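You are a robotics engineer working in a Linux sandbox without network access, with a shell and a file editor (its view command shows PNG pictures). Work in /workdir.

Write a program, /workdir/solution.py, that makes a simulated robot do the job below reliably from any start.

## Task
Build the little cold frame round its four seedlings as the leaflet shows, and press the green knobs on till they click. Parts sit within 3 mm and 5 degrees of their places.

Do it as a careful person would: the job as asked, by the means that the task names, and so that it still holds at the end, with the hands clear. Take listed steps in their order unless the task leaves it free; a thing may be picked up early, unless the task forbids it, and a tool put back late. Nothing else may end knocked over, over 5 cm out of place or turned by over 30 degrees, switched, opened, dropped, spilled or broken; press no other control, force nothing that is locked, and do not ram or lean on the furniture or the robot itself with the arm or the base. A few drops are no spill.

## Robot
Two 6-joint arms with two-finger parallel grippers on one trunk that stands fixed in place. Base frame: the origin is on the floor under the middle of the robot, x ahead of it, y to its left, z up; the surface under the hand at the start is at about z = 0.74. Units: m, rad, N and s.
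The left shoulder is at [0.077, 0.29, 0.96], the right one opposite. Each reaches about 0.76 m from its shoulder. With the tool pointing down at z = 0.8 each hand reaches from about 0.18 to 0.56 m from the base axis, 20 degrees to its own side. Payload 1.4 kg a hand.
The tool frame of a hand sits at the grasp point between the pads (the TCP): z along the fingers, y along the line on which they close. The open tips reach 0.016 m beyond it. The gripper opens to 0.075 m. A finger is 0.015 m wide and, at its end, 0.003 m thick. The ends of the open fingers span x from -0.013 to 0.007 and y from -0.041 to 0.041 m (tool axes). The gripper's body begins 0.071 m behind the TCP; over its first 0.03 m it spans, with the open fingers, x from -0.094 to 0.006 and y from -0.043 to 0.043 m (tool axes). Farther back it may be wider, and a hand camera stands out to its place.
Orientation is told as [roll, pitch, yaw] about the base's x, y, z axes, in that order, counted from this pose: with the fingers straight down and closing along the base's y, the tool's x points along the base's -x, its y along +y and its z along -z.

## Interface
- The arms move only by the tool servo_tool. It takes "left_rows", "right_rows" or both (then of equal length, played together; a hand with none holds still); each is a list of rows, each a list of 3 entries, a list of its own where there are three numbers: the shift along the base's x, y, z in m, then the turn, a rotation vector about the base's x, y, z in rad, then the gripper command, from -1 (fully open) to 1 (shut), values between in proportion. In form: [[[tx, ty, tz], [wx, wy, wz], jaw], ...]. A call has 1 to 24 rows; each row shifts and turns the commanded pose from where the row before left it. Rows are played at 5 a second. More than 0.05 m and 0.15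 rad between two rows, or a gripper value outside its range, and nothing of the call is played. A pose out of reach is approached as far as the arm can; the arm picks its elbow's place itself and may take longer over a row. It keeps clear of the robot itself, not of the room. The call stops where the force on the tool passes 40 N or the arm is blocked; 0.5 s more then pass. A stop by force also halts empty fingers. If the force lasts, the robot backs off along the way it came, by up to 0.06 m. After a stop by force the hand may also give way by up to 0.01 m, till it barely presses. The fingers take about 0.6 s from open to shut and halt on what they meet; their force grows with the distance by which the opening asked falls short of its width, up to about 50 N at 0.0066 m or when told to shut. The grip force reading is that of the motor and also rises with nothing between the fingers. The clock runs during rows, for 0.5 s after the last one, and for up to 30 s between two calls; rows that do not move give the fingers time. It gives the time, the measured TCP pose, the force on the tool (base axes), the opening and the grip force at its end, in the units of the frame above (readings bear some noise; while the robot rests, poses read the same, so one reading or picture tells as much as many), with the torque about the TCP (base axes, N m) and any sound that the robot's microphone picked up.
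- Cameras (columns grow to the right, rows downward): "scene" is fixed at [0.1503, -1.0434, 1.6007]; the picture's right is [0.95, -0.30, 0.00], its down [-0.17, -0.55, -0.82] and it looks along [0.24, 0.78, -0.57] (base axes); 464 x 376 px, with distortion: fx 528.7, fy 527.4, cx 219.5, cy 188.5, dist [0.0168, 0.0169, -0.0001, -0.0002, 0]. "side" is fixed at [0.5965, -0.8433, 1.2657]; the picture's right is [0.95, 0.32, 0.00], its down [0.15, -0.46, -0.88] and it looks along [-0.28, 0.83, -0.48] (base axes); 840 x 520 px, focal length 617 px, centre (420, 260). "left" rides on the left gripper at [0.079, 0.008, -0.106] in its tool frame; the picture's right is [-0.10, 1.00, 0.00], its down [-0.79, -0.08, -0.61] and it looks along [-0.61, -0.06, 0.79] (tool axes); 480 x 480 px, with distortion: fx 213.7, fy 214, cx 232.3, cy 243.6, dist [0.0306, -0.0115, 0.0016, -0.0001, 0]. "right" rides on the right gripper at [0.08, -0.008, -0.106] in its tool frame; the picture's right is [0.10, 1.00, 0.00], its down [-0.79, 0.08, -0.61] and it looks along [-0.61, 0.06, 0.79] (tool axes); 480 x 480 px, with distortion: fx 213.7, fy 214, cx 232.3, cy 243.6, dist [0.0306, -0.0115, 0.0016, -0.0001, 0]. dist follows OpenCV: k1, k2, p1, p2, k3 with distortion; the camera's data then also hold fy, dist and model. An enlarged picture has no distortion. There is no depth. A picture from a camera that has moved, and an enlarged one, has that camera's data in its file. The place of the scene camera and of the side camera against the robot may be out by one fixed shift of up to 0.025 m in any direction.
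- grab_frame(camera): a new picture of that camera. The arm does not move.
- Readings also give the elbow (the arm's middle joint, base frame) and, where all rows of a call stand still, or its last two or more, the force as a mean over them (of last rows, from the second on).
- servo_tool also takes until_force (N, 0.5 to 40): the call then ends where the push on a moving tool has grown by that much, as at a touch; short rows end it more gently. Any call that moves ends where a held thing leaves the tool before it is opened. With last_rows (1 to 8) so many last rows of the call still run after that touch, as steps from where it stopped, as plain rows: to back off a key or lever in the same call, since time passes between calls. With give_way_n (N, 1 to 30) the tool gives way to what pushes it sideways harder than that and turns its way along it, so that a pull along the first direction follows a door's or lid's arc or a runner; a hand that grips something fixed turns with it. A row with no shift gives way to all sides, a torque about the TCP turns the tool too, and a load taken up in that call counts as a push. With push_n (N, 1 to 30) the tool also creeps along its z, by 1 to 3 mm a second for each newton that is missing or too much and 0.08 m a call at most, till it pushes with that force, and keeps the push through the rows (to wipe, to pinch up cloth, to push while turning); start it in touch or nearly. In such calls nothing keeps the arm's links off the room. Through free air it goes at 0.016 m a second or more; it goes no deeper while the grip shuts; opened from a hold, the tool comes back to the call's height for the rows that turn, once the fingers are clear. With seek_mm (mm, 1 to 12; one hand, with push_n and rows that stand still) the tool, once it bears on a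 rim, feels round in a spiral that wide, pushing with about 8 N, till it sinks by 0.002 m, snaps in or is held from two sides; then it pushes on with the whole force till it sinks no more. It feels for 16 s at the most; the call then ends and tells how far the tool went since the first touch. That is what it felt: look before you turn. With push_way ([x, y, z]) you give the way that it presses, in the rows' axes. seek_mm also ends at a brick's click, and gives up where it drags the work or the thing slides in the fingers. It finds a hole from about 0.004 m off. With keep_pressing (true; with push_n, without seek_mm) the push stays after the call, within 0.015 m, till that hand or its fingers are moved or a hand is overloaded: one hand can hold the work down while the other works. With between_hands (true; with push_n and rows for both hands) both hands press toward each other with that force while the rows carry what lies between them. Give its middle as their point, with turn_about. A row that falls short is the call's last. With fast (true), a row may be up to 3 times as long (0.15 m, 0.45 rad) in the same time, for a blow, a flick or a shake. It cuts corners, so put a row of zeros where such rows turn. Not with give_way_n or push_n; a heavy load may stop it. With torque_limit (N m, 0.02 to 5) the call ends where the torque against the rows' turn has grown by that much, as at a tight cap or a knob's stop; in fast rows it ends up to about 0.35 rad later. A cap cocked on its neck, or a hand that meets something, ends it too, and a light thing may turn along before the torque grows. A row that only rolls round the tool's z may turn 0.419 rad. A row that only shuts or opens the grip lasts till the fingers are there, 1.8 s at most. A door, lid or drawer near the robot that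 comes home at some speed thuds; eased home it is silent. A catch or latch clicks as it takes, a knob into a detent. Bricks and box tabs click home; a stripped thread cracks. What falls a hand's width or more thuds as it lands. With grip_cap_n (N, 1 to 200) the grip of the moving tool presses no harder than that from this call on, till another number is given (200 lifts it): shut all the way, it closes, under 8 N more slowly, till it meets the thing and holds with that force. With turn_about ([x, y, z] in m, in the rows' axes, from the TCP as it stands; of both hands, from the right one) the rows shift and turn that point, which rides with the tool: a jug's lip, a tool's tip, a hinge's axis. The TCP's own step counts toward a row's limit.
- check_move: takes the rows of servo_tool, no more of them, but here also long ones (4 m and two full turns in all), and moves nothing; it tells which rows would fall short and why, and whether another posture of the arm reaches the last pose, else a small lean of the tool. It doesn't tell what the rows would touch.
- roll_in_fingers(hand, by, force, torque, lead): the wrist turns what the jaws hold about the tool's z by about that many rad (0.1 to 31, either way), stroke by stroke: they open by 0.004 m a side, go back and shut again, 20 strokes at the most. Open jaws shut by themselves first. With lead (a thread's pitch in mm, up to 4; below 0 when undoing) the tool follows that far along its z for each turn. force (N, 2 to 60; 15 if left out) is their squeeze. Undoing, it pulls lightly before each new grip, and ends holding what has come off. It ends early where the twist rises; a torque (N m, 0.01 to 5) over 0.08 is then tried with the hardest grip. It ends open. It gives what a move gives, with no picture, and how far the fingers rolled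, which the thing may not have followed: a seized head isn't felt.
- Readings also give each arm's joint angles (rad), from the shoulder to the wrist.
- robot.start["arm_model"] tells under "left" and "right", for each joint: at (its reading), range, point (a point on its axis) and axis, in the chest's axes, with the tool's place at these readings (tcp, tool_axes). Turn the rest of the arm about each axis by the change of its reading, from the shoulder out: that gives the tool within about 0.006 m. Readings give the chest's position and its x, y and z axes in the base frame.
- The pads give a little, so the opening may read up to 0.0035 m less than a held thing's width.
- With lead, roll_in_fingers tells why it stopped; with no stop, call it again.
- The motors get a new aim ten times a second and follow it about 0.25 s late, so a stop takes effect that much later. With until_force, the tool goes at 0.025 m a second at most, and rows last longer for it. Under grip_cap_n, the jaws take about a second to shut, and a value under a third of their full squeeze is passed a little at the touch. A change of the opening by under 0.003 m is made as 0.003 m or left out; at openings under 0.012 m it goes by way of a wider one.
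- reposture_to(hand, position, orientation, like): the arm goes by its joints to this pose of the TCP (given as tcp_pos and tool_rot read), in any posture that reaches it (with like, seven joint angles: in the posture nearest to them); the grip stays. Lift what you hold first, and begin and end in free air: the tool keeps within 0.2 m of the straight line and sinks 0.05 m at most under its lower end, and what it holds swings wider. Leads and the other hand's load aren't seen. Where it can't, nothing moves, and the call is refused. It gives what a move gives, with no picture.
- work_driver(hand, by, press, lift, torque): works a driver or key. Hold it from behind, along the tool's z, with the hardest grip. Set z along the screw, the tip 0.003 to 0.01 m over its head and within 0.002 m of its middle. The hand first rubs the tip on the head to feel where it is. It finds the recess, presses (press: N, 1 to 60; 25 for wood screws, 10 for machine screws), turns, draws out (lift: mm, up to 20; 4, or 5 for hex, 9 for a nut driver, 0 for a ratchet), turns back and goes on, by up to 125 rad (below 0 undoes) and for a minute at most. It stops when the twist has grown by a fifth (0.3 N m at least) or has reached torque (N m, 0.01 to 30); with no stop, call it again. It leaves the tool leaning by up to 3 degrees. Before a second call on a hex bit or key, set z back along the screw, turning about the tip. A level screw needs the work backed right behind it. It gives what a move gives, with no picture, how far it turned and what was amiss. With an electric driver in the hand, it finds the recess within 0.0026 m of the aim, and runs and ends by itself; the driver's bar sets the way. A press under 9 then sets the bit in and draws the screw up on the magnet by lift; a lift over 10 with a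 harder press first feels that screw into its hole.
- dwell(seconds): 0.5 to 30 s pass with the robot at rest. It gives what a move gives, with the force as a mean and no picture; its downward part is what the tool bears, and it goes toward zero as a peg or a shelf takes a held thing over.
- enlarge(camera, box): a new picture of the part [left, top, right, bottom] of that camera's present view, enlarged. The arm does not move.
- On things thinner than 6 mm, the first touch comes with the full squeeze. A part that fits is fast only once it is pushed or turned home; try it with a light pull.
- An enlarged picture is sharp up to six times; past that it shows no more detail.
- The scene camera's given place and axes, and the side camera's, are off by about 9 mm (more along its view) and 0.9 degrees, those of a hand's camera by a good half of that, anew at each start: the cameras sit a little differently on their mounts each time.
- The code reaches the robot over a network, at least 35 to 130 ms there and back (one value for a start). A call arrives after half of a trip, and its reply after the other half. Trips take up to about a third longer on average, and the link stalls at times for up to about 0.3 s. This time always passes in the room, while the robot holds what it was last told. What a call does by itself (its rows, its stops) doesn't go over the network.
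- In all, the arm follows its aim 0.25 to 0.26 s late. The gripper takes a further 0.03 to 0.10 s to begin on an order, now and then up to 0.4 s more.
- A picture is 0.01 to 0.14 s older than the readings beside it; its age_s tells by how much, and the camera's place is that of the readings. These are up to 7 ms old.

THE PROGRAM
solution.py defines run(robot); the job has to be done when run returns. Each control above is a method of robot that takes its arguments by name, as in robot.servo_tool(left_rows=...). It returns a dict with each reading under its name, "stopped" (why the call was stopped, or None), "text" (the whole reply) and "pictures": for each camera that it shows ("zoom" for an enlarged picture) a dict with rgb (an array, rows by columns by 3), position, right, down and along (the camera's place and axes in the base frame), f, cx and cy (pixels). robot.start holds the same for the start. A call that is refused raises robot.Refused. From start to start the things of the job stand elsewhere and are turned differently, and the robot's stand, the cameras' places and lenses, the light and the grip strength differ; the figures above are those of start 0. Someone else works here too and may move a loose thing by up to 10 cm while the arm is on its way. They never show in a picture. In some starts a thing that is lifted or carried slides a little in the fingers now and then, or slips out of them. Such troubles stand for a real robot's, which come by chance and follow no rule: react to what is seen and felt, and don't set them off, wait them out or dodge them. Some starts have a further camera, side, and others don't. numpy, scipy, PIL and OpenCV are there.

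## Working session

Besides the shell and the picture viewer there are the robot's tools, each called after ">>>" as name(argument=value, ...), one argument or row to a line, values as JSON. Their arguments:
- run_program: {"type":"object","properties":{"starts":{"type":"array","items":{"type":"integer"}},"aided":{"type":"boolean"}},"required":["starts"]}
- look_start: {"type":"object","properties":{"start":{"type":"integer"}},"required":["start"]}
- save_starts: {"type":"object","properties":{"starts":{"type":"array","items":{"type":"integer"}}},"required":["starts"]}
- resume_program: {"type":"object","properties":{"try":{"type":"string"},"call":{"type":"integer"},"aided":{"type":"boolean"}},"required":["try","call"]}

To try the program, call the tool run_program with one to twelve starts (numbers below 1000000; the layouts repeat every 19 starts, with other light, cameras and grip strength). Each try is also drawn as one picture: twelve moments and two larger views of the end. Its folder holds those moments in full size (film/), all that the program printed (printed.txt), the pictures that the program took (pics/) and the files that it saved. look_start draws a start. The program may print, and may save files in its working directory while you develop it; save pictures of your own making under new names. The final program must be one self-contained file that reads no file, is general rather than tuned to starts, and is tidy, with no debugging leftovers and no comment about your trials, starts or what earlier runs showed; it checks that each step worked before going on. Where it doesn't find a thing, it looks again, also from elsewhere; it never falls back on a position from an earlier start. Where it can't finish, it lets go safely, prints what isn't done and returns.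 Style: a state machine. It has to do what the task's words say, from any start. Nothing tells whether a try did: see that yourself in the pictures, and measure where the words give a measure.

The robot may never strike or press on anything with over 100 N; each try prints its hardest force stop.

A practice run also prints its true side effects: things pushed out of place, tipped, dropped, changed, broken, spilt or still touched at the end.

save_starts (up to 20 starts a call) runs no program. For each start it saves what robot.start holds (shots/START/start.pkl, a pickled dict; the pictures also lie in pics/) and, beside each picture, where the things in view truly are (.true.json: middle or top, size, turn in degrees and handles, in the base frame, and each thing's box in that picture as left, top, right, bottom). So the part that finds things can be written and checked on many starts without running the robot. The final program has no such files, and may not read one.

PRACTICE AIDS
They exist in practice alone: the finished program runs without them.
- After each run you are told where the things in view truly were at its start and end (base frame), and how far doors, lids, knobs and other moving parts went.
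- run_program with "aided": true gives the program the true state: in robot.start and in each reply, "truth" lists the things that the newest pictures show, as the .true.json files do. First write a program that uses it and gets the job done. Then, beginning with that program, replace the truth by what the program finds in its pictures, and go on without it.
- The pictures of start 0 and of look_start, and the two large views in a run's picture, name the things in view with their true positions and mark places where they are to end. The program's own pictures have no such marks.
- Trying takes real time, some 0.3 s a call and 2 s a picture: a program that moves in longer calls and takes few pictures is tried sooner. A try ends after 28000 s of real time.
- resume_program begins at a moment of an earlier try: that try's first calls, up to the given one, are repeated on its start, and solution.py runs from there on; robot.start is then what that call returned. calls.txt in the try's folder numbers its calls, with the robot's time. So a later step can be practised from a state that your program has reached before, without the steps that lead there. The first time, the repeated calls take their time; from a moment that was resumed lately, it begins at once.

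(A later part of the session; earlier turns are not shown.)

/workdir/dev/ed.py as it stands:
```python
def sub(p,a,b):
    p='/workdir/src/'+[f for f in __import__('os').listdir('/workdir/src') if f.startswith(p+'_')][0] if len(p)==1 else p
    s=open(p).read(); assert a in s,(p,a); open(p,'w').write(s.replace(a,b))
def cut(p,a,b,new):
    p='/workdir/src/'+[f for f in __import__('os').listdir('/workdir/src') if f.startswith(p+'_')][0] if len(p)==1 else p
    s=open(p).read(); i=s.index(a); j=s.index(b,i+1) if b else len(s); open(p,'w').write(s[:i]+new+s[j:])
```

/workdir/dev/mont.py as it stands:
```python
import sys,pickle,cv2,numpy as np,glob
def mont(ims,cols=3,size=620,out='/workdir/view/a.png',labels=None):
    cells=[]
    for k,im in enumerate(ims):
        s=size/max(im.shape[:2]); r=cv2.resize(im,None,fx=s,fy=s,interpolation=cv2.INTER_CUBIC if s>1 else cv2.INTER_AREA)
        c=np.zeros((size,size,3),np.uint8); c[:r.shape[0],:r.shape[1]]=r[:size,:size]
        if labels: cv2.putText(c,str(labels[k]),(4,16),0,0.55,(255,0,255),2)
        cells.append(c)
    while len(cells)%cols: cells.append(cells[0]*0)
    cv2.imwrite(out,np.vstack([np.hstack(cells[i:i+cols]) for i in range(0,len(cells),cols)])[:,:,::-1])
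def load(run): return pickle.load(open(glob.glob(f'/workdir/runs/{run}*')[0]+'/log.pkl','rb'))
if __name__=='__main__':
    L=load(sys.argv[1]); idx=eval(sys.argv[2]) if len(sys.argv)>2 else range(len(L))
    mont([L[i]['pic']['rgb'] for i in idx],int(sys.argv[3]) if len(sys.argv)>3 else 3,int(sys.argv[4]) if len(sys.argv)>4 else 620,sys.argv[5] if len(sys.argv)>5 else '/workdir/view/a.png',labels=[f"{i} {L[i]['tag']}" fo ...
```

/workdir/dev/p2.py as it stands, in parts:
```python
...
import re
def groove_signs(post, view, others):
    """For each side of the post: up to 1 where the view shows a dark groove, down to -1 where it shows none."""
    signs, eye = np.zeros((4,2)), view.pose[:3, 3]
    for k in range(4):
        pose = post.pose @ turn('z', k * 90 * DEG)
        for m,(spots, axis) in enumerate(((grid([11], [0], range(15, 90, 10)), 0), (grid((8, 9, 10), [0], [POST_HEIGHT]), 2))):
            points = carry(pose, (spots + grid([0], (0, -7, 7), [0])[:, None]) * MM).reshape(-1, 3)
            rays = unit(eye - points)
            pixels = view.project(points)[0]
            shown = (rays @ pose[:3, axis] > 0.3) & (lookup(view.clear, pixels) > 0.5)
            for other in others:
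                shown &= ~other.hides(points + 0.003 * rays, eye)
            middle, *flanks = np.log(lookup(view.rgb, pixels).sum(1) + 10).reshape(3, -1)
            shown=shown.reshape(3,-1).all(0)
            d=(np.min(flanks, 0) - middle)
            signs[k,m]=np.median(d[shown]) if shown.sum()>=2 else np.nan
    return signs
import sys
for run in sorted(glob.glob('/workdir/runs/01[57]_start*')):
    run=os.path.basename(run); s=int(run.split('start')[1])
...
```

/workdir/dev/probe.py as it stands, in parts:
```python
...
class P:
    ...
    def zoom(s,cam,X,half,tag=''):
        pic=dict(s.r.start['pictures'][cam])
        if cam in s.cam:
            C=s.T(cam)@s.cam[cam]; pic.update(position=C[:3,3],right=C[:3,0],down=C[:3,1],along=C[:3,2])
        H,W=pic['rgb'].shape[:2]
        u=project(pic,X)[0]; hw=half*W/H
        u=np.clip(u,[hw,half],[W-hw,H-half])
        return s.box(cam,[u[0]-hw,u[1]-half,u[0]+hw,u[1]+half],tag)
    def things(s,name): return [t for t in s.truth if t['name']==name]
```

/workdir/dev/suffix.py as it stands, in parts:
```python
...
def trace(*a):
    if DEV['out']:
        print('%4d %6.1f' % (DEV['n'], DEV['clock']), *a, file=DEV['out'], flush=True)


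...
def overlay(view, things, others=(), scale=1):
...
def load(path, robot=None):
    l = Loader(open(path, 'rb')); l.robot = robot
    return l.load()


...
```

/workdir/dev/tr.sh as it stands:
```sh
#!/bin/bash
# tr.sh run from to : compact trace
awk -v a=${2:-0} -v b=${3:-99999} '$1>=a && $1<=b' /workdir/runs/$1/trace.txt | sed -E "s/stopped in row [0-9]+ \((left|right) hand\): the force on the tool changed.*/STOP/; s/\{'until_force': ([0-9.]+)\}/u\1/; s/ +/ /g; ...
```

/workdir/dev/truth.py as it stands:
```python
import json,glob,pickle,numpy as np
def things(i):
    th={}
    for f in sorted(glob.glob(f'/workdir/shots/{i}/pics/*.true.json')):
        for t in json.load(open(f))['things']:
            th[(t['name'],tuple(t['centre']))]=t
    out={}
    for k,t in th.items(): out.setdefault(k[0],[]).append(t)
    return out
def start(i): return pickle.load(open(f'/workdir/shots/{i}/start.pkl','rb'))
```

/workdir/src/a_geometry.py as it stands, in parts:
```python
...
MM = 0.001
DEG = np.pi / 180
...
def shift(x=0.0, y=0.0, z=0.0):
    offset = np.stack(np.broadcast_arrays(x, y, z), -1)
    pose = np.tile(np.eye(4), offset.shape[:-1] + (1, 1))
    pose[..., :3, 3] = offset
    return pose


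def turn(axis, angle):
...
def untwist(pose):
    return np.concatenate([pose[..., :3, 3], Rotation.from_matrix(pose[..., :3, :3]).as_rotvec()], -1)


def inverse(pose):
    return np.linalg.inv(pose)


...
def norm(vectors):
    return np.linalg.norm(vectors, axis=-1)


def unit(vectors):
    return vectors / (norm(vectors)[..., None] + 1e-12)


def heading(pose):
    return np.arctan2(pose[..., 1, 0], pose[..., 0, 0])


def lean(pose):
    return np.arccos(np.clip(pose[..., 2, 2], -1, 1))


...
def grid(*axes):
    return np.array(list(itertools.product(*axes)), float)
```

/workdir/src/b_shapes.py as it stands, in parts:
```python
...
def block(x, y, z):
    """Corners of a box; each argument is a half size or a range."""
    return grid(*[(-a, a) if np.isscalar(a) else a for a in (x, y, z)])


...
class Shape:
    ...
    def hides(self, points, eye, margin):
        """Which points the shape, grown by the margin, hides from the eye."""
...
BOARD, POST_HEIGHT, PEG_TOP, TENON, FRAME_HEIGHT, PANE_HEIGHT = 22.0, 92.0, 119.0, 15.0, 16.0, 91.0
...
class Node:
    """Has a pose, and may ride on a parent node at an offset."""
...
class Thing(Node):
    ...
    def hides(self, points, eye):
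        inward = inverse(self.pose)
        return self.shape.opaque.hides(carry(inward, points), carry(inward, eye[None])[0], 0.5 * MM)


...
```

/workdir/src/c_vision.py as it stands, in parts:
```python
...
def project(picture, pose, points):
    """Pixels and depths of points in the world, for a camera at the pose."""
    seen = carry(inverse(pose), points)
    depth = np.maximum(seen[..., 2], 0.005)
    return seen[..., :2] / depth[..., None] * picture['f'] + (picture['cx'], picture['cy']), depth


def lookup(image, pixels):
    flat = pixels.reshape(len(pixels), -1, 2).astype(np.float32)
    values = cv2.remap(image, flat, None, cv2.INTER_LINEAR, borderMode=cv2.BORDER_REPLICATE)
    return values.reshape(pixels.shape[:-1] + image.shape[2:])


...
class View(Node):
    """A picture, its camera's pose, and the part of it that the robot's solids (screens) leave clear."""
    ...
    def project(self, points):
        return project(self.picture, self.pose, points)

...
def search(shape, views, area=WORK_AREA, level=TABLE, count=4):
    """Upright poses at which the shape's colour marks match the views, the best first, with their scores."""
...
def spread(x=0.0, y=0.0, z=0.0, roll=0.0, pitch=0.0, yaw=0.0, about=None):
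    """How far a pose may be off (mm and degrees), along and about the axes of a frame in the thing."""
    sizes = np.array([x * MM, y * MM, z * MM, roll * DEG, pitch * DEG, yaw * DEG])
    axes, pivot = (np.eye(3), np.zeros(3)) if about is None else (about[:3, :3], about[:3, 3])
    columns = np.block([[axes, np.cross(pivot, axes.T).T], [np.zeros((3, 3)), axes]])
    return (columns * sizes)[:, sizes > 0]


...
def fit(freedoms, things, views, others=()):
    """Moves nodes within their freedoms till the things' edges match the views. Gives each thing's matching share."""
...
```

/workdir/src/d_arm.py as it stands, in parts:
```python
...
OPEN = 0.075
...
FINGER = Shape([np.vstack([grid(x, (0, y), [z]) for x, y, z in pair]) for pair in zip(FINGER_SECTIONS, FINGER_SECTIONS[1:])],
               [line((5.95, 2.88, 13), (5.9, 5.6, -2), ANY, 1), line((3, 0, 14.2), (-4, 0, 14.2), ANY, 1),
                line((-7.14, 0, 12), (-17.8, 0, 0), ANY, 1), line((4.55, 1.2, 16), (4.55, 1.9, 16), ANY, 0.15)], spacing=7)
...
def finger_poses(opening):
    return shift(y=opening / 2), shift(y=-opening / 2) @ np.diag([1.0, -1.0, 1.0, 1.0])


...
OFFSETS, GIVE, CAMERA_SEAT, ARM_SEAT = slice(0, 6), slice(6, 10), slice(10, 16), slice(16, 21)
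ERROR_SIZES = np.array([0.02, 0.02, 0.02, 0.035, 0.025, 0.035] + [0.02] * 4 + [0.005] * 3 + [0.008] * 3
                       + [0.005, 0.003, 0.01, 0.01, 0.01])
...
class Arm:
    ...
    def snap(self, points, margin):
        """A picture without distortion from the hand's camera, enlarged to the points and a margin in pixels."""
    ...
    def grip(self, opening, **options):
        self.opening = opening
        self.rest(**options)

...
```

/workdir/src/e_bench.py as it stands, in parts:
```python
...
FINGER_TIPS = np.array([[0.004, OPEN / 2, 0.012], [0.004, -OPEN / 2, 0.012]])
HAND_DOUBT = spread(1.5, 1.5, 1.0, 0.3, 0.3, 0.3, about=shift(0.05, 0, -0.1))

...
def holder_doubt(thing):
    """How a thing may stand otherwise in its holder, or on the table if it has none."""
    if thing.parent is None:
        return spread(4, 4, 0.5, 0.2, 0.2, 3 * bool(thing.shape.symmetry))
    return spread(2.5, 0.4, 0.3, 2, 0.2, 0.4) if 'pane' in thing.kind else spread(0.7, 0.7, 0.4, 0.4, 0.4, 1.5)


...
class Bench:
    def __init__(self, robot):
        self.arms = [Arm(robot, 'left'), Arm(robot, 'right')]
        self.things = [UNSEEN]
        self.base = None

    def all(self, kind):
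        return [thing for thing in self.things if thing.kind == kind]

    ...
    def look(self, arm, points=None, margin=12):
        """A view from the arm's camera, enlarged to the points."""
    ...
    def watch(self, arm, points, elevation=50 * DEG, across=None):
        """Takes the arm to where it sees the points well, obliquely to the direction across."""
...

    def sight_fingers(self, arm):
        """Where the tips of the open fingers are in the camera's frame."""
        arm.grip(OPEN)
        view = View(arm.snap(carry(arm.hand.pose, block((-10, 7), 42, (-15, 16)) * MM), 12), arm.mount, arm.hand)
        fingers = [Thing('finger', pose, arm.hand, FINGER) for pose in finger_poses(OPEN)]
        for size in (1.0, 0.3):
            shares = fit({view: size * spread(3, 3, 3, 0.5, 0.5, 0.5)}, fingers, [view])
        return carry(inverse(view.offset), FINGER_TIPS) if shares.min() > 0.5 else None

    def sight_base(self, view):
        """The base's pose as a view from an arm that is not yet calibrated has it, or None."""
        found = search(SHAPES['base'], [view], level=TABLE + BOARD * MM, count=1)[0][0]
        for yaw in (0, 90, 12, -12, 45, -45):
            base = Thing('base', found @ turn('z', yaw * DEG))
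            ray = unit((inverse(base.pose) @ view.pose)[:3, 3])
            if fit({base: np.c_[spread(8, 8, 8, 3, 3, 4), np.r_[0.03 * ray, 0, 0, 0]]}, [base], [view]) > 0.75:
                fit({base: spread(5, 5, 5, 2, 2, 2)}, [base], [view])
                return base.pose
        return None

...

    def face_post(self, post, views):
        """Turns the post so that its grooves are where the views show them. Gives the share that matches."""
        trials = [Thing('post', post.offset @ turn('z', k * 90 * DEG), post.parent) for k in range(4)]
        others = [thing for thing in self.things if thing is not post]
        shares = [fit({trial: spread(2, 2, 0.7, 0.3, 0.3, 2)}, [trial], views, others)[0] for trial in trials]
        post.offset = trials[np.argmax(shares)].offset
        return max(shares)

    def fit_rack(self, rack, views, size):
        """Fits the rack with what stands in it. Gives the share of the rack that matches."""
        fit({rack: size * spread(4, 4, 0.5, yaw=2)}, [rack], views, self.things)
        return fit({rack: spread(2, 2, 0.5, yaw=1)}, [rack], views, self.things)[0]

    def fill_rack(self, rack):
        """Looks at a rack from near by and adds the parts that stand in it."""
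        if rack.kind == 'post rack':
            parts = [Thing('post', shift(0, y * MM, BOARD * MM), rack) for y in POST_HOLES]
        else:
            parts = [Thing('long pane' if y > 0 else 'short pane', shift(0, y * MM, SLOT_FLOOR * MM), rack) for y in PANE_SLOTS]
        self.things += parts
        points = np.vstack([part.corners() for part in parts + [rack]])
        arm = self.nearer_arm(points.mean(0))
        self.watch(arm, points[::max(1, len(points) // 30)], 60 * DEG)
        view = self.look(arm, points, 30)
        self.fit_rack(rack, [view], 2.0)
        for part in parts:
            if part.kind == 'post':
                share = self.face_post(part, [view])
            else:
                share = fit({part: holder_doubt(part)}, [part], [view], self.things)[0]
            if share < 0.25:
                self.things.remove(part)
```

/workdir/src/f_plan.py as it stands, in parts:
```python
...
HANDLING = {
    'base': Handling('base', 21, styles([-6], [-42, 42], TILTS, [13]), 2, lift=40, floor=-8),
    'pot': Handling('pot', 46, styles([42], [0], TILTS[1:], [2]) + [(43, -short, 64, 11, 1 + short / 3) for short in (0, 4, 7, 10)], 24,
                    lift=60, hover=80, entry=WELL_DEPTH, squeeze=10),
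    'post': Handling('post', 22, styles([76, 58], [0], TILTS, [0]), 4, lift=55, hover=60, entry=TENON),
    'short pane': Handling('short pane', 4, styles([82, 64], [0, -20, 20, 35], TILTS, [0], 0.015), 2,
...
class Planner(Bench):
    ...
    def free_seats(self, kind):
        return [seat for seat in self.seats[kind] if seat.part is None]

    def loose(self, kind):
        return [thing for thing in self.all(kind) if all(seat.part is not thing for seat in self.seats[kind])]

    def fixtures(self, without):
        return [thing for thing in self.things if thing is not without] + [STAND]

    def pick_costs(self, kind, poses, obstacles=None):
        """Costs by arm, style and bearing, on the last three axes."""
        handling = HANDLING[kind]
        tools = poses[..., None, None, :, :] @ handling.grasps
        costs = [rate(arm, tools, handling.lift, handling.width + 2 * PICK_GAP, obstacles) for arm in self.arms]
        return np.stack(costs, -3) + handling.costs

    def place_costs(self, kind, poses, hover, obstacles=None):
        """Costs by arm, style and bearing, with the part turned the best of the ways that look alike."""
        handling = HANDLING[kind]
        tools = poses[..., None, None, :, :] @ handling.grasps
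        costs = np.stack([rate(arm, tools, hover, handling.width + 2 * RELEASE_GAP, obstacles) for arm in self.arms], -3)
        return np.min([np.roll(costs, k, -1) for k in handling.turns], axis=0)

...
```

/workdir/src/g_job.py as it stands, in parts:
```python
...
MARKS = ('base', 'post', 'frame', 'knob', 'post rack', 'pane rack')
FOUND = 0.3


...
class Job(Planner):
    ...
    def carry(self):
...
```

```bash
cd /workdir/dev; cat > p3.py <<'E'
from util import *
import re,ast
N={'base':'frame base','pot':'potted seedling','frame':'top frame','lid':'frame lid'}
for run in sorted(glob.glob('/workdir/runs/01[1-7]_start*')):
    run=os.path.basename(run); s=int(run.split('start')[1])
    if not os.path.exists(f'/workdir/runs/{run}/trace.txt'): continue
    T=truth.things(s); out=[]
    for l in open(f'/workdir/runs/{run}/trace.txt'):
        m=re.search(r'spot (.*?) (\[.*)',l)
        if m and m.group(1) in N:
            P=np.array(ast.literal_eval(m.group(2)))
            Q=np.array([t['centre'][:2] for t in T[N[m.group(1)]]])*1000
            d=norm(P[:,None]-Q).min(1); out.append('%s %s'%(m.group(1),d.round().astype(int).tolist()))
    print(run,*out)
E
python p3.py; ls /workdir/runs/017_start8 /workdir/runs/017_start3; cat /workdir/runs/017_start3/trace.txt | cut -c1-200
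```

```text
011_start2 base [3] frame [5] lid [1, 1] pot [4, 1, 3, 2]
011_start7 base [8] frame [8] lid [5, 6] pot [3, 4, 5, 9]
014_start0 base [6] frame [4] lid [8, 8] pot [12, 12, 9, 11]
014_start2 base [3] frame [5] lid [0, 1] pot [2, 1, 1, 3]
014_start4 base [10] frame [13] lid [4, 6] pot [7, 6, 6, 11]
014_start7 base [8] frame [8] lid [6, 7] pot [4, 4, 5, 7]
015_start0 base [6] frame [6] lid [7, 6] pot [11, 12, 9, 11]
015_start2 base [2] frame [3] lid [1, 1] pot [5, 2, 2, 4]
015_start4 base [9] frame [11] lid [5, 4] pot [6, 5, 4, 10]
015_start7 base [8] frame [8] lid [6, 7] pot [5, 5, 6, 7]
016_start0
017_start1 base [9] frame [6] lid [9, 10] pot [14, 12, 12, 11]
017_start10 base [7] frame [4] lid [8, 8] pot [10, 8, 8, 8]
017_start11 base [9] frame [11] lid [11, 15] pot [23, 19, 13, 13]
017_start12 base [10] frame [9] lid [11, 11] pot [10, 9, 12, 12]
017_start13 base [7] frame [8] lid [2, 4] pot [5, 4, 6, 2]
017_start14 base [7] frame [9] lid [5, 3] pot [6, 6, 5, 3]
017_start15 base [9] frame [6] lid [10, 12] pot [11, 12, 10, 9]
017_start3
017_start5 base [19] frame [19] lid [17, 17] pot [12, 18, 18, 15]
017_start6 base [5] frame [4] lid [7, 6] pot [4, 8, 4, 4]
017_start8 base [8] frame [9] lid [10, 9] pot [12, 11, 14, 17]
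017_start9 base [5] frame [3] lid [5, 4] pot [3, 6, 4, 6]
/workdir/runs/017_start3:
calls.txt
film
film.png
fits
pics
printed.txt
snaps
solution.py
trace.txt

/workdir/runs/017_start8:
calls.txt
film
film.png
fits
glides.txt
pics
printed.txt
snaps
solution.py
survey.pkl
trace.txt
   0    0.0 STATE wake
   6    7.5     l 1 rows {} z 1041.7 F [0.8, -0.3, 1.2] w 74.9 g 0.1  
  10   10.0     l 1 rows {} z 952.0 F [1.1, -0.6, 0.6] w 74.9 g 0.0  
  12   10.0   calibrate [0.6 0.6]
  14   14.3     l 1 rows {} z 972.1 F [0.5, 0.1, 0.4] w 74.9 g 0.1  
  24   23.0   calibrate [2.1 1.9 2.5 1.3 1.  1.7 1.4]
  29   31.8     r 1 rows {} z 974.5 F [-2.6, -2.1, -1.2] w 74.9 g 0.0  
  33   34.5     r 1 rows {} z 1009.5 F [0.0, 0.0, -0.9] w 74.9 g 0.1  
  35   34.5   calibrate [2.1 1.9 2.5 1.3 1.  1.8 1.4 1.4 1.6]
  37   38.2     r 1 rows {} z 999.8 F [-0.1, 1.4, 0.8] w 74.9 g 0.0  
  41   42.1     r 1 rows {} z 1040.2 F [0.5, 1.5, 0.2] w 74.9 g 0.0  
  45   45.3     r 1 rows {} z 994.8 F [-0.6, -2.5, -0.8] w 74.9 g 0.0  
  49   48.4     r 1 rows {} z 992.4 F [0.7, 1.1, 0.2] w 74.9 g 0.0  
  53   51.2     r 1 rows {} z 980.3 F [1.7, 0.9, -0.3] w 74.9 g 0.1  
  55   51.2   calibrate [2.1 1.9 2.5 1.3 1.  1.7 1.4 2.1 1.4 1.5 2.1 0.8 2.8 2.3]
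  56   57.7 TROUBLE the arms are not calibrated
  56   57.7 STATE give_up
```

```bash
cd /workdir/dev; ls /workdir/runs/017_start3/pics | head -60 | tr '\n' ' '; python - <<'E'
import cv2,numpy as np,glob
fs=[f for n in (7,11,15,30,34,38,42,46) for f in glob.glob('/workdir/runs/017_start3/pics/%03d*zoom.png'%n)]
print(fs)
ims=[cv2.imread(f) for f in fs]
while len(ims)%4: ims.append(ims[0]*0)
cv2.imwrite('/workdir/view/a.png',np.vstack([np.hstack(ims[i:i+4]) for i in range(0,len(ims),4)]))
E
```

```text
000_left.json 000_left.png 000_right.json 000_right.png 000_scene.json 000_scene.png 000_side.json 000_side.png 005_zoom.json 005_zoom.png 008_zoom.json 008_zoom.png 009_zoom.json 009_zoom.png 012_zoom.json 012_zoom.png 013_zoom.json 013_zoom.png 017_zoom.json 017_zoom.png 018_zoom.json 018_zoom.png 021_zoom.json 021_zoom.png 023_zoom.json 023_zoom.png 025_zoom.json 025_zoom.png 028_zoom.json 028_zoom.png 032_zoom.json 032_zoom.png 035_zoom.json 035_zoom.png 036_zoom.json 036_zoom.png 039_zoom.json 039_zoom.png 040_zoom.json 040_zoom.png 044_zoom.json 044_zoom.png 045_zoom.json 045_zoom.png 048_zoom.json 048_zoom.png 049_zoom.json 049_zoom.png 053_zoom.json 053_zoom.png 054_zoom.json 054_zoom.png 057_zoom.json 057_zoom.png 058_zoom.json 058_zoom.png 062_zoom.json 062_zoom.png 063_zoom.json 063_zoom.png []Traceback (most recent call last):
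  File "<stdin>", line 6, in <module>
    return _nx.concatenate(arrs, 0, dtype=dtype, casting=casting)
           ~~~~~~~~~~~~~~~^^^^^^^^^^^^^^^^^^^^^^^^^^^^^^^^^^^^^^^
ValueError: need at least one array to concatenate
```

```bash
cd /workdir/dev; cat > p4.py <<'E'
from util import *
def pic(n):
    d=json.load(open('/workdir/runs/017_start3/pics/%03d_zoom.json'%n)); d['rgb']=cv2.imread('/workdir/runs/017_start3/pics/%03d_zoom.png'%n)[...,::-1].copy(); return d
name,n,job=load('/workdir/runs/017_start3/snaps/56.pkl')
ims=[]
for n in (8,12,17,35,39,44,48,53,57,62):
    arm=job.arms[n>30]
    view=View(pic(n),arm.given_mount,Node(np.eye(4)))
    fingers=[Thing('finger',pose,view.parent,FINGER) for pose in finger_poses(OPEN)]
    for size in (1.0,.3):
        sh=fit({view:size*spread(3,3,3,.5,.5,.5)},fingers,[view])
    print(n,sh,untwist(inverse(arm.given_mount)@view.offset)*1000,carry(inverse(view.offset),FINGER_TIPS).ravel()*1000)
    ims.append(overlay(view,fingers))
ims=ims[:8]
cv2.imwrite('/workdir/view/a.png',np.vstack([np.hstack(ims[i:i+4]) for i in range(0,len(ims),4)])[...,::-1])
E
python p4.py
```

```text
8 [0.89 0.38] [ -1.31   3.59   1.32  14.21   8.96 -12.05] [ 36.94 -16.35 136.36 -37.79 -11.38 140.25]
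12 [0.87 0.18] [ -1.31   3.83   0.87   9.67   9.22 -31.54] [ 37.25 -16.48 136.74 -37.57 -12.98 140.64]
17 [0.84 0.31] [  1.81   0.11   1.83 -12.67 -10.19  -6.17] [ 36.3  -16.75 134.7  -38.31 -11.46 140.16]
35 [0.34 0.7 ] [  5.79   4.03  -6.21   5.34 -15.49  22.47] [ 34.05 -12.53 147.53 -40.77 -16.65 144.35]
39 [0.31 0.6 ] [  1.93  -1.17  -6.54 -19.17   9.62  13.25] [ 34.34 -10.68 148.47 -40.33 -15.38 143.28]
44 [0.37 0.79] [  4.85   0.43   6.5    0.52 -32.71  10.09] [ 37.29  -9.26 134.12 -37.52 -14.29 132.2 ]
48 [0.27 0.87] [ 1.13  2.81  1.82  5.78 -0.24 23.13] [ 36.46 -11.4  140.01 -38.3  -15.48 135.68]
53 [0.26 0.8 ] [  4.45   0.9    6.04   3.48 -29.09   9.93] [ 37.22  -9.33 134.73 -37.58 -14.38 132.55]
57 [0.26 0.64] [ 0.22 -1.27 -5.3  -5.81 19.01  6.22] [ 34.75  -8.35 147.71 -39.83 -13.64 141.89]
62 [0.23 0.91] [  4.38   1.95   5.91   7.13 -28.9   22.89] [ 37.12 -10.34 134.91 -37.73 -14.43 132.74]
```

View /workdir/view/a.png

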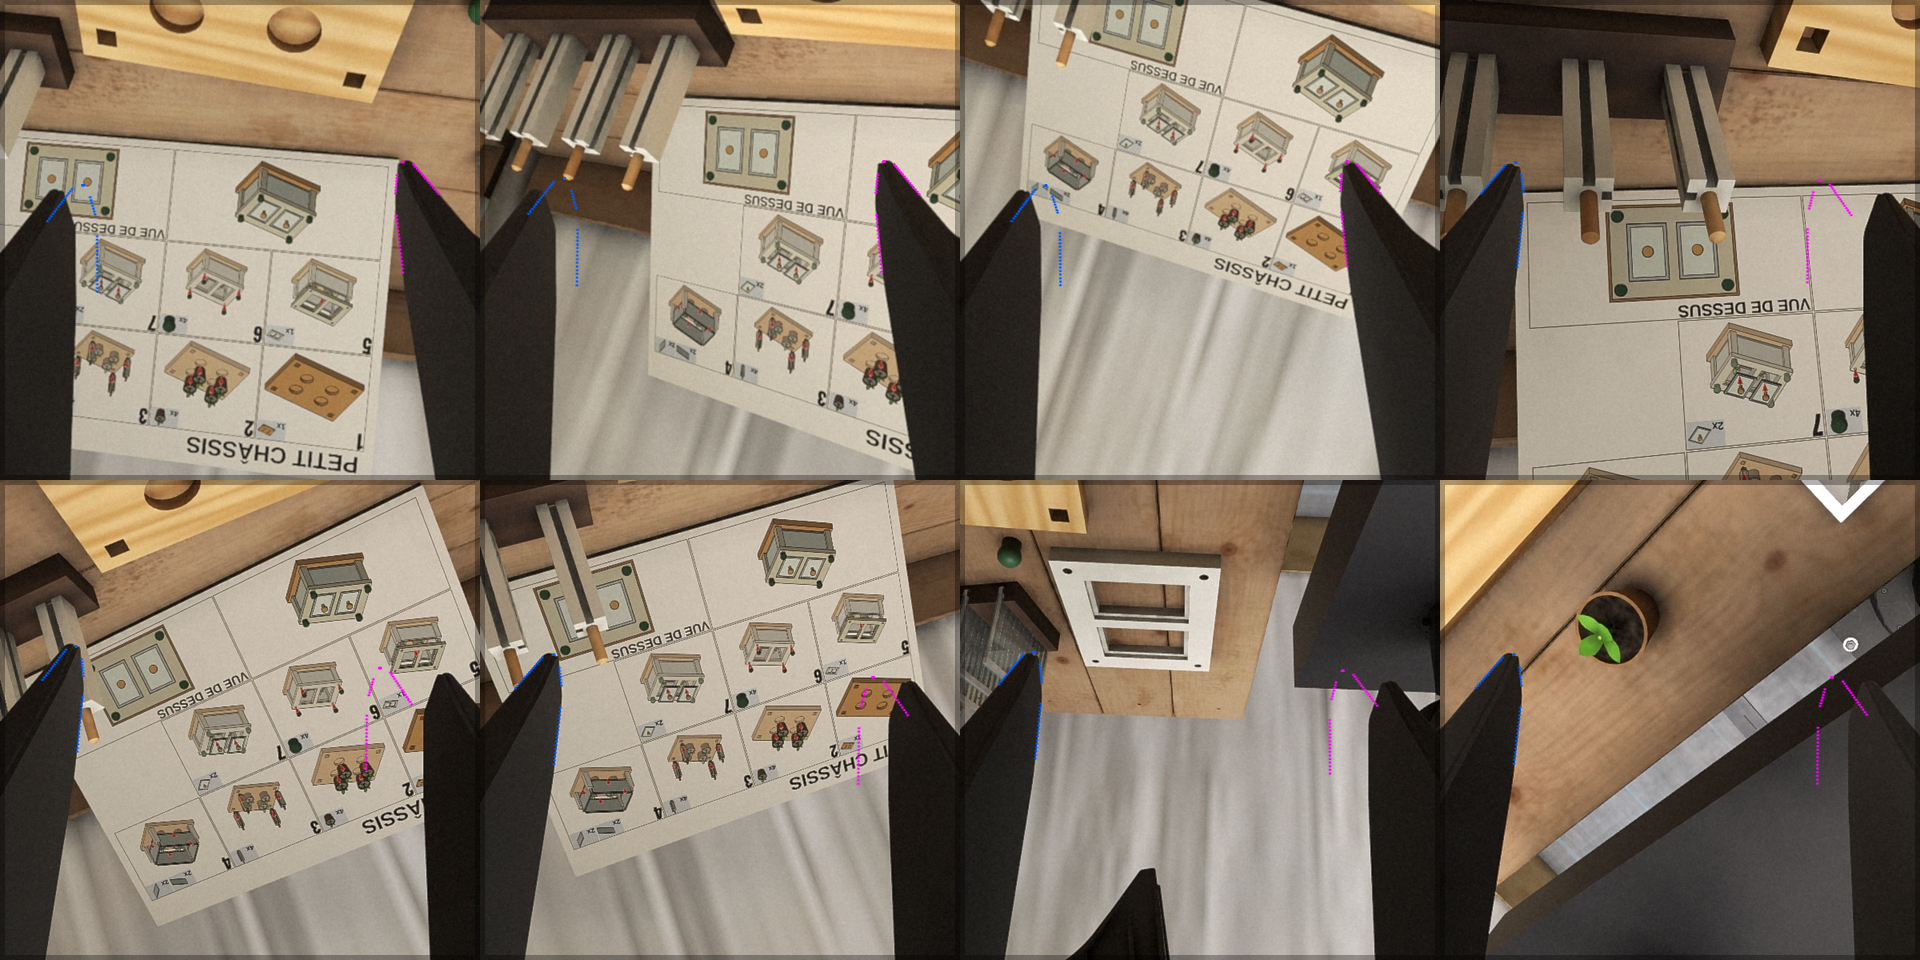

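```bash
cd /workdir/dev; cat /workdir/runs/017_start3/pics/{008,017,035,048}_zoom.json; echo; cat /workdir/runs/017_start3/pics/000_{left,right}.json; echo; cat /workdir/runs/017_start8/pics/000_right.json; sed -n 1,20p /workdir/runs/017_start3/calls.txt | cut -c1-160
```

```text
{"position": [0.1821, 0.261, 1.1128], "right": [-0.0244, 0.9967, -0.0787], "down": [0.5259, 0.0797, 0.8468], "along": [0.8501, -0.0207, -0.526], "f": 579.8, "cx": 242.1, "cy": 241.9, "age_s": 0.04}{"position": [0.1101, 0.2024, 0.9748], "right": [0.0057, 0.9667, -0.256], "down": [0.0097, 0.256, 0.9667], "along": [0.9999, -0.008, -0.008], "f": 543.7, "cx": 236.9, "cy": 239.3, "age_s": 0.037}{"position": [0.3187, -0.0114, 1.0597], "right": [-0.1414, 0.9754, 0.1693], "down": [0.6562, -0.0357, 0.7537], "along": [0.7412, 0.2176, -0.635], "f": 580.1, "cx": 242.1, "cy": 239.3, "age_s": 0.037}{"position": [0.245, -0.0602, 1.0825], "right": [-0.9997, 0.0249, 0.0042], "down": [0.0118, 0.3131, 0.9497], "along": [0.0224, 0.9494, -0.3132], "f": 557.5, "cx": 234.1, "cy": 245.7, "age_s": 0.024}
{"position": [0.2546, 0.3168, 1.0673], "right": [0.104, 0.9946, -0.008], "down": [0.786, -0.0773, 0.6133], "along": [0.6094, -0.0702, -0.7898], "f": 213.7, "cx": 232.3, "cy": 243.6, "fy": 214.0, "dist": [0.0306, -0.0115, 0.0016, -0.0001, 0], "model": "radial", "age_s": 0.026}{"position": [0.2251, -0.3902, 1.0645], "right": [-0.0927, 0.9957, -0.0072], "down": [0.7899, 0.078, 0.6083], "along": [0.6062, 0.0507, -0.7937], "f": 213.7, "cx": 232.3, "cy": 243.6, "fy": 214.0, "dist": [0.0306, -0.0115, 0.0016, -0.0001, 0], "model": "radial", "age_s": 0.02}
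{"position": [0.238, -0.1115, 1.066], "right": [-0.0994, 0.995, -0.0023], "down": [0.7809, 0.0793, 0.6196], "along": [0.6167, 0.0597, -0.785], "f": 213.7, "cx": 232.3, "cy": 243.6, "fy": 214.0, "dist": [0.0306, -0.0115, 0.0016, -0.0001, 0], "model": "radial", "age_s": 0.047}1 1.6 s servo_tool
2 2.8 s servo_tool
3 5.1 s servo_tool
4 5.1 s enlarge
5 6.7 s servo_tool
6 7.5 s servo_tool
7 7.5 s enlarge
8 7.6 s enlarge
9 9.2 s servo_tool
10 10.0 s servo_tool
11 10.0 s enlarge
12 10.1 s enlarge
13 13.6 s servo_tool
14 14.3 s servo_tool
15 14.3 s enlarge
16 14.4 s enlarge
17 16.1 s servo_tool
18 16.1 s enlarge
19 17.8 s servo_tool
20 17.8 s enlarge
```

```bash
cd /workdir/dev; cat > p5.py <<'E'
from util import *
for run in sorted(glob.glob('/workdir/runs/01[57]_start*')):
    f=sorted(glob.glob(run+'/snaps/*.pkl'),key=lambda p:int(os.path.basename(p)[:-4]))[1]
    name,n,job=load(f)
    print(os.path.basename(run),*[(a.errors[CAMERA_SEAT]*1000).round(1) for a in job.arms])
E
python p5.py
```

```text
015_start0 [ -1.    0.8   1.3  -6.9  -3.5 -10.8] [ -0.5   2.1  -1.3   0.3 -11.2  -5. ]
015_start2 [  4.6  -0.6  -1.9 -12.    1.7   8.3] [-3.1  3.1  1.8  1.3 -1.1 -1.5]
015_start4 [-0.9  2.3 -7.2 -1.   1.   0.3] [ 1.   1.8  1.9 -0.9 -1.6  9.4]
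015_start7 [-1.1 -1.6 -6.   5.3  4.1  8.6] [ 4.4 -1.5  1.9 -2.2 -0.1  1.8]
017_start1 [-2.5  0.5 -8.4  5.2  5.   0.5] [ 0.6  1.6  2.2 -2.1  7.8  2.2]
017_start10 [ 4.   5.1  1.5  2.4 -0.6  8.2] [ -3.   -0.9  -2.4  10.6 -12.    1.3]
017_start11 [-3.6  4.5 -6.1  2.2  3.5 10.9] [-3.8 -3.8  1.5 -1.1  7.1  2.1]
017_start12 [ -2.2  -0.   -4.  -12.7  -0.4  -2.7] [-4.9  1.7 -2.4 -4.7  3.8 -2.9]
017_start13 [ -5.7   6.3  -7.9  -3.9  -7.5 -11.7] [-4.1  2.5  6.3  9.7  5.4  4.1]
017_start14 [-1.2  3.2  2.6 -3.   6.2 -2.1] [ 0.2  7.2 -1.9 -2.8 -3.2 -7.6]
017_start15 [ 1.9  0.8  0.3 -4.5  2.2  2.5] [ 1.3  1.3  0.9  6.2  3.3 -4.9]
017_start3 [ 3.   0.4 11.3  4.9 -2.2 -0.9] [-4.1  1.9 15.9  2.3  3.4  1.8]
017_start5 [ 4.5 -3.5  2.3  1.7 -4.2  8.4] [ 5.3 -2.5 -9.2  1.6 -7.  -1.8]
017_start6 [ 0.4  0.5 10.  -5.2 -2.5 -1.1] [-4.  -1.5  9.4 -5.8 -5.   8.3]
017_start8 [-5.3  0.3 -6.6  2.4 -3.1 -7.7] [ 3.1 -3.   2.5  9.2  4.5 -4.8]
017_start9 [-0.7  2.1 10.2  2.1 -2.7 -0.1] [ 0.3 -0.6  6.   2.1 -0.3 -8.9]
```

```bash
cd /workdir/dev; cat > e1.py <<'E'
from ed import *
cut('e','    def sight_fingers','    def sight_base','''    def sight_fingers(self, arm):
        """Where the tips of the open fingers are in the camera's frame, or None."""
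        arm.grip(OPEN)
        picture = arm.snap(carry(arm.hand.pose, block((-10, 7), 42, (-15, 16)) * MM), 20)
        fingers = [Thing('finger', pose, arm.hand, FINGER) for pose in finger_poses(OPEN)]
        for depth in (0, 10, -10, 20, -20):
            view = View(picture, arm.mount @ shift(z=depth * MM), arm.hand)
            for size in (1.0, 0.3):
                shares = fit({view: size * spread(4, 4, 4, 0.5, 0.5, 0.5)}, fingers, [view])
            if shares.min() > 0.55:
                return carry(inverse(view.offset), FINGER_TIPS)
        return None

''')
sub('d',"[0.02] * 4 + [0.005] * 3 + [0.008] * 3","[0.02] * 4 + [0.004, 0.004, 0.009] + [0.008] * 3")
cut('e','    def face_post','    def fit_rack','''    def face_post(self, post, views):
        """Turns the post so that its grooves are where the views so far show them. Gives the quarter turns."""
        signs = self.grooves[post] + sum(groove_signs(post, view, self.things) for view in views)
        quarters = int(np.argmax(signs + np.roll(signs, -1)))
        post.offset = post.offset @ turn('z', quarters * 90 * DEG)
        self.grooves[post] = np.roll(signs, -quarters)
        return quarters

    def faces_known(self, post):
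        return (self.grooves[post][:2] - self.grooves[post][2:]).min() > 0.8

''')
cut('e','        self.watch(arm, points[::max(1','@@@@' and '', '''        for elevation in (60, 80, 45):
            self.watch(arm, points[::max(1, len(points) // 30)], elevation * DEG)
            view = self.look(arm, points, 30)
            self.fit_rack(rack, [view], 2.0)
            shares = [fit({part: holder_doubt(part)}, [part], [view], self.things)[0] for part in parts]
            posts = [part for part in parts if part.kind == 'post']
            for post in posts:
                self.face_post(post, [view])
            if min(shares) > FOUND and all(map(self.faces_known, posts)):
                return
''')
sub('e',"        self.base = None\n","        self.base = None\n        self.grooves = collections.defaultdict(float)\n")
sub('g',"FOUND = 0.3\n","")
sub('e',"HAND_DOUBT =","FOUND = 0.3\nHAND_DOUBT =")
open('/workdir/src/c_vision.py','a').write('''

def groove_signs(post, view, others):
    """For each side of the post: above 0 where the view shows a dark groove, below 0 where it shows none."""
    signs, eye = np.zeros(4), view.pose[:3, 3]
    for side, (spots, axis) in itertools.product(range(4), ((grid([11], [0], range(15, 90, 10)), 0),
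                                                             (grid((8, 9, 10), [0], [POST_HEIGHT]), 2))):
        pose = post.pose @ turn('z', side * 90 * DEG)
        points = carry(pose, np.vstack([spots + (0, y, 0) for y in (0, -7, 7)]) * MM)
        rays, pixels = unit(eye - points), view.project(points)[0]
        shown = (rays @ pose[:3, axis] > 0.3) & (lookup(view.clear, pixels) > 0.5)
        for other in others:
            shown &= ~other.hides(points + 0.003 * rays, eye)
        shown = shown.reshape(3, -1).all(0)
        middle, *flanks = np.log(lookup(view.rgb, pixels).sum(1) + 10).reshape(3, -1)
        if shown.sum() > 1:
            signs[side] += np.clip(np.median((np.min(flanks, 0) - middle)[shown]) / 0.3 - 1, -1, 1)
    return signs
''')
E
python e1.py; sed -i 's/    view=View(pic(n),arm.given_mount,Node(np.eye(4)))/    arm.errors=0*arm.errors; arm.grip=lambda o:0; arm.snap=lambda *a:pic(n); r=job.sight_fingers(arm); print(n,None if r is None else r.ravel()*1000); continue/; /^ims=ims/d; /^cv2.imwrite/d' p4.py; python p4.py; tail -22 ../src/e_bench.py
```

```text
8 [ 34.09 -14.81 125.91 -40.56  -9.22 130.45]
12 [ 34.07 -14.77 125.79 -40.57  -9.24 130.62]
17 [ 34.02 -14.82 125.76 -40.61  -9.21 130.63]
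35 [ 41.25  -7.21 122.37 -33.44 -12.48 118.09]
39 [ 41.27  -7.16 122.42 -33.41 -12.45 117.98]
44 [ 41.31  -7.19 122.53 -33.36 -12.45 117.89]
48 [ 41.28  -7.16 122.4  -33.41 -12.46 118.02]
53 [ 41.31  -7.24 122.62 -33.35 -12.48 117.88]
57 [ 41.32  -7.19 122.55 -33.35 -12.47 117.84]
62 [ 41.21  -7.16 122.16 -33.49 -12.5  118.24]
        fit({rack: size * spread(4, 4, 0.5, yaw=2)}, [rack], views, self.things)
        return fit({rack: spread(2, 2, 0.5, yaw=1)}, [rack], views, self.things)[0]

    def fill_rack(self, rack):
        """Looks at a rack from near by and adds the parts that stand in it."""
        if rack.kind == 'post rack':
            parts = [Thing('post', shift(0, y * MM, BOARD * MM), rack) for y in POST_HOLES]
        else:
            parts = [Thing('long pane' if y > 0 else 'short pane', shift(0, y * MM, SLOT_FLOOR * MM), rack) for y in PANE_SLOTS]
        self.things += parts
        points = np.vstack([part.corners() for part in parts + [rack]])
        arm = self.nearer_arm(points.mean(0))
        for elevation in (60, 80, 45):
            self.watch(arm, points[::max(1, len(points) // 30)], elevation * DEG)
            view = self.look(arm, points, 30)
            self.fit_rack(rack, [view], 2.0)
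            shares = [fit({part: holder_doubt(part)}, [part], [view], self.things)[0] for part in parts]
            posts = [part for part in parts if part.kind == 'post']
            for post in posts:
                self.face_post(post, [view])
            if min(shares) > FOUND and all(map(self.faces_known, posts)):
                return
```

```bash
cd /workdir/dev; cat a2.py world.py; W=170 bash tr.sh 017_start1 560 700 | grep -v "rows\|fit " | head -60
```

```text
from world import *
import sys
for i in map(int,sys.argv[1:]):
    b=world(i); out=[]; t0=time.time()
    for kind in SEATS:
        if kind=='knob': continue
        out.append('| '+kind[:5])
        for _ in range(9):
            if not b.free_seats(kind): break
            try:
                m=b.plan_slide(kind)
                if m:
                    t=m.thing if m.thing is b.base else b.rack; D=m.seat.pose@inverse(standing(m.thing.pose)); st=step_between(t.pose,D@t.pose)
                    out.append('[%s %.0f %.0f %.0f]'%(t.kind,st[0]*1e3,st[1]*1e3,st[5]/DEG)); t.offset=D@t.pose; continue
                m=b.plan_move(kind)
            except Trouble as e:
                out.append('FAIL'); H=HANDLING[kind]; t=b.loose(kind)[0]; se=b.free_seats(kind)[0]
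                if 'pane' in kind:
                    for nm,c in(('pick',b.pick_costs(kind,t.pose)),('pickO',b.pick_costs(kind,t.pose,b.fixtures(t))),('place',b.place_costs(kind,se.pose,se.hover)),('placeO',b.place_costs(kind,se.pose,se.hover,b.fixtures(t)))):
                        out.append('\n  %s %s'%(nm,[(int(a),round(H.grasps[k,0,0,3]*1e3),round(180-lean(H.grasps[k,0])/DEG),round(float(c[a,k].min()),1)) for a,k in zip(*np.nonzero(np.isfinite(c.min(-1))))][:12]))
                    out.append('\n seat %s pane %s\n'%(se.pose[:3,3],t.pose[:3,3]))
                break
            H=HANDLING[kind]; tool=standing(m.thing.pose)@m.grasp
            c=rate(m.arm,tool[None],H.lift,H.width+.016,b.fixtures(m.thing))[0]
            angles=np.array(H.turns)*2*np.pi/H.grasps.shape[1]; cs=rate(m.arm,m.seat.pose@turn('z',angles)@m.grasp,m.seat.hover,H.width+.006,b.fixtures(m.thing))
            final=m.seat in b.seats[kind]
            out.append('%s%s%.0f:%.1f/%.1f'%('' if final else 'RELAY',m.arm.name[0],180-lean(tool)/DEG,c,cs.min()))
            m.thing.parent,m.thing.offset=m.seat.parent,m.seat.offset
            if final: m.seat.part=m.thing
    print(i,' '.join(out),'%.0fs'%(time.time()-t0),flush=True)
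from util import *
def world(i):
    b=Planner(type('R',(),dict(start=truth.start(0)))); t=truth.things(i); T=[]
    P=lambda d,z:shift(*d['centre'][:2],z)@turn('z',d['yaw']*DEG)
    b.base=Thing('base',P(t['frame base'][0],.762)); T.append(b.base)
    for n,k,z in(('potted seedling','pot',.74),('corner post','post',.762),('short pane','short pane',.746),('long pane','long pane',.746),('top frame','frame',.74),('frame lid','lid',.74)):
        T+=[Thing(k,P(d,z)) for d in t[n]]
    posts=sorted([x for x in T if x.kind=='post'],key=lambda x:x.pose[1,3]); d=posts[-1].pose[:2,3]-posts[0].pose[:2,3]
    T.append(Thing('post rack',shift(*np.mean([x.pose[:2,3] for x in posts],0),.74)@turn('z',np.arctan2(d[1],d[0])-np.pi/2)))
    panes=sorted([x for x in T if 'pane' in x.kind],key=lambda x:x.pose[0,3]); d=panes[-1].pose[:2,3]-panes[0].pose[:2,3]
    b.rack=Thing('pane rack',shift(*np.mean([x.pose[:2,3] for x in panes],0),.74)@turn('z',np.arctan2(d[1],d[0])-np.pi/2)); T.append(b.rack)
    for x in panes: x.ride(b.rack)
    b.things=[x for x in T if "rack" in x.kind]+[x for x in T if "rack" not in x.kind]; b.lay_out_seats(); return b
562 off [ 2.66 -0.42 96.56] [-0.04 -0.63 -0.14] miss 2.9
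566 off [ 0.69 1.06 94.98] [ 0.08 -0.06 0.19] miss 1.4
571 off [ 0.11 -0.76 94.73] [0.05 0.09 0.15] miss 0.8
574 off [ 0.18 -0.42 -0.07] [ 0.11 0.17 -0.3 ] miss 0.8
574 STATE release
576 STATE verify
578 off [ 0.04 -0.52 -0.09] [ 0.09 -0.21 -0.16] miss 0.6
578 STATE choose
578 STATE grasp left frame [334.47 399.44 740. ] tilt 20
586 STATE carry
589 STATE insert
591 off [ 0.29 -1.79 36.53] [ 0.14 0.46 -0.66] miss 3.1
595 off [-0.05 1.15 29.71] [0.22 0.2 0.17] miss 1.4
598 off [ 0.84 0.82 29.79] [0.31 0.01 0.15] miss 1.5
602 off [ 0.22 -0.19 29.54] [ 0.09 -0.23 0.02] miss 0.3
606 off [ 0.15 -0.23 1.44] [-0.08 -0.54 0.02] miss 0.3
606 STATE release
608 STATE verify
610 off [-0.14 -0.15 0.77] [ 0.09 -0.06 -0.05] miss 0.3
610 STATE choose
610 STATE grasp left knob [275.91 145.85 740. ] tilt 20
621 STATE carry
624 STATE insert
626 off [-1.5 -0.57 38.18] [-0.32 -1.58 -0.74] miss 1.6
632 off [ 1.06 -0.49 14.04] [-0.6 -1.63 0.26] miss 1.2
635 off [ 0.94 0.52 15. ] [-0.5 -1.68 0.36] miss 1.1
638 off [0.9 0.25 3. ] [-1.3 -4.11 0.37] miss 0.9
638 STATE press
641 STATE release
643 STATE verify
645 off [ 0.32 -0.17 0.4 ] [-0.64 -0.66 -0. ] miss 0.4
645 STATE choose
645 STATE grasp left knob [327.33 73.57 740. ] tilt 20
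657 STATE carry
660 STATE insert
662 off [-2.71 -0.58 36.88] [-0.63 -1.6 -0.14] miss 2.8
668 off [ 0.07 -0.09 13.98] [-0.21 -0.24 0.08] miss 0.1
671 off [ 2.02 -0.64 1.37] [-0.75 -2.82 0.06] miss 2.1
671 STATE press
673 STATE release
675 STATE verify
677 off [ 0.36 -0.34 0.98] [-0.12 -0.23 0. ] miss 0.5
677 STATE choose
677 TROUBLE no grasp gets a knob to its place
677 STATE give_up
```

```bash
cd /workdir/dev; cat > p6.py <<'E'
from util import *
name,n,job=load('/workdir/runs/017_start1/snaps/677.pkl')
print('base',job.base.pose[:3,3]*1000,heading(job.base.pose)/DEG)
for t in job.things: print(t.kind,(t.pose[:3,3]*1000).round(), end='; ')
print()
H=HANDLING['knob']
for t in job.loose('knob'):
    for nm,c in (('free',job.pick_costs('knob',t.pose)),('obst',job.pick_costs('knob',t.pose,job.fixtures(t)))):
        print(t.pose[:2,3],nm,[(int(a),round(180-lean(H.grasps[k,0])/DEG),int(np.isfinite(c[a,k]).sum()),round(float(c[a,k].min()),1)) for a,k in zip(*np.nonzero(np.isfinite(c.min(-1))))])
for s in job.free_seats('knob'):
    c=job.place_costs('knob',s.pose,s.hover,job.fixtures(None))
    print(s.pose[:2,3],[(int(a),round(180-lean(H.grasps[k,0])/DEG),round(float(c[a,k].min()),1)) for a,k in zip(*np.nonzero(np.isfinite(c.min(-1))))])
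# knobs in all surveyed layouts
for run in sorted(glob.glob('/workdir/runs/01[57]_start*')):
    fs=sorted(glob.glob(run+'/snaps/*.pkl'),key=lambda p:int(os.path.basename(p)[:-4]))
    if len(fs)<4: continue
    name,n,job=load(fs[2])
    print(os.path.basename(run),'base',(job.base.pose[:2,3]*1000).round(),round(heading(job.base.pose)/DEG),'knobs',[(t.pose[:2,3]*1000).round().astype(int).tolist() for t in job.all('knob')],'lids',[(t.pose[:2,3]*1000).round().astype(int).tolist() for t in job.all('lid')])
E
python p6.py
```

```text
base [465.33 125.09 762.  ] 89.69922791556203
base [465. 125. 762.]; leaflet [701.  54. 740.]; frame [465. 125. 855.]; post rack [ 532. -131.  739.]; pane rack [537. 387. 740.]; lid [349. -60. 740.]; lid [ 290. -158.  740.]; pot [435. 169. 752.]; pot [497.  84. 752.]; pot [436.  84. 752.]; pot [497. 166. 752.]; knob [401. 220. 871.]; knob [531. 220. 870.]; knob [581. 107. 740.]; knob [579. 234. 740.]; post [530.  29. 762.]; post [401. 221. 762.]; post [400.  30. 762.]; post [531. 219. 762.]; short pane [466.  30. 762.]; short pane [466. 219. 762.]; long pane [530. 125. 762.]; long pane [400. 125. 762.]; 
[0.58 0.11] free [(0, 20, 6, 0.5), (0, 30, 8, 0.4), (0, 40, 10, 0.7), (0, 50, 10, 1.1), (0, 60, 10, 1.8), (1, 50, 4, 1.3), (1, 60, 6, 1.8)]
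[0.58 0.11] obst []
[0.58 0.23] free [(0, 0, 4, 0.6), (0, 20, 12, 0.2), (0, 30, 12, 0.3), (0, 40, 12, 0.6), (0, 50, 12, 1.1), (0, 60, 10, 1.7)]
[0.58 0.23] obst []
[0.4  0.03] [(0, 0, 0.9), (0, 10, 0.9), (0, 20, 0.8), (0, 30, 0.8), (0, 40, 0.8), (0, 50, 0.8), (0, 60, 0.8), (1, 0, 1.7), (1, 10, 1.3), (1, 20, 0.9), (1, 30, 0.8), (1, 40, 0.8), (1, 50, 0.8), (1, 60, 0.8)]
[0.53 0.03] [(0, 30, 1.0), (0, 40, 0.9), (0, 50, 1.0), (0, 60, 0.9), (1, 30, 1.6), (1, 40, 0.9), (1, 50, 0.9), (1, 60, 0.8)]
015_start0 base [433.  63.] 99 knobs [[270, -21], [263, 79], [272, 160], [571, -58]] lids [[312, -237], [296, -139]]
015_start2 base [353.  16.] 90 knobs [[233, -100], [225, 29], [529, 118], [442, 176]] lids [[277, -186], [284, -313]]
015_start4 base [491. -56.] 171 knobs [[308, -34], [527, 148], [516, 79], [609, -272]] lids [[365, -273], [319, -445]]
015_start7 base [349.  51.] 96 knobs [[497, 73], [559, 38], [556, 160], [559, -89]] lids [[255, -296], [356, -152]]
017_start1 base [464. 124.] 90 knobs [[327, 74], [276, 146], [581, 107], [579, 234]] lids [[349, -60], [290, -158]]
017_start10 base [449. 160.] 81 knobs [[245, -43], [607, 105], [314, 110], [299, 250]] lids [[339, -36], [383, -130]]
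017_start11 base [403. 139.] 0 knobs [[359, 3], [247, -134], [302, 7], [628, 228]] lids [[334, -131], [376, -287]]
017_start12 base [438.  45.] -2 knobs [[355, -87], [293, -85], [284, -45], [239, -215]] lids [[333, -175], [334, -295]]
017_start13 base [486.  76.] 91 knobs [[332, 84], [326, 217], [499, -185], [567, 253]] lids [[382, -248], [356, -123]]
017_start14 base [441. 178.] 93 knobs [[252, -25], [304, 86], [454, -161], [303, 150]] lids [[382, -14], [302, -139]]
017_start15 base [425. 160.] 97 knobs [[248, 157], [292, 225], [334, 338], [240, 227]] lids [[307, -30], [290, -173]]
017_start5 base [421. -28.] 90 knobs [[248, -19], [294, -49], [445, 117], [595, -19]] lids [[424, -246], [297, -224]]
017_start6 base [388.   4.] 1 knobs [[313, 141], [433, -132], [239, -19], [535, 109]] lids [[233, -394], [391, -257]]
017_start8 base [441. 162.] 89 knobs [[262, 104], [298, 149], [551, 324], [562, 270]] lids [[321, -184], [307, -35]]
017_start9 base [454. 135.] 91 knobs [[253, 107], [473, -61], [301, 173], [482, 280]] lids [[318, -186], [341, -72]]
```

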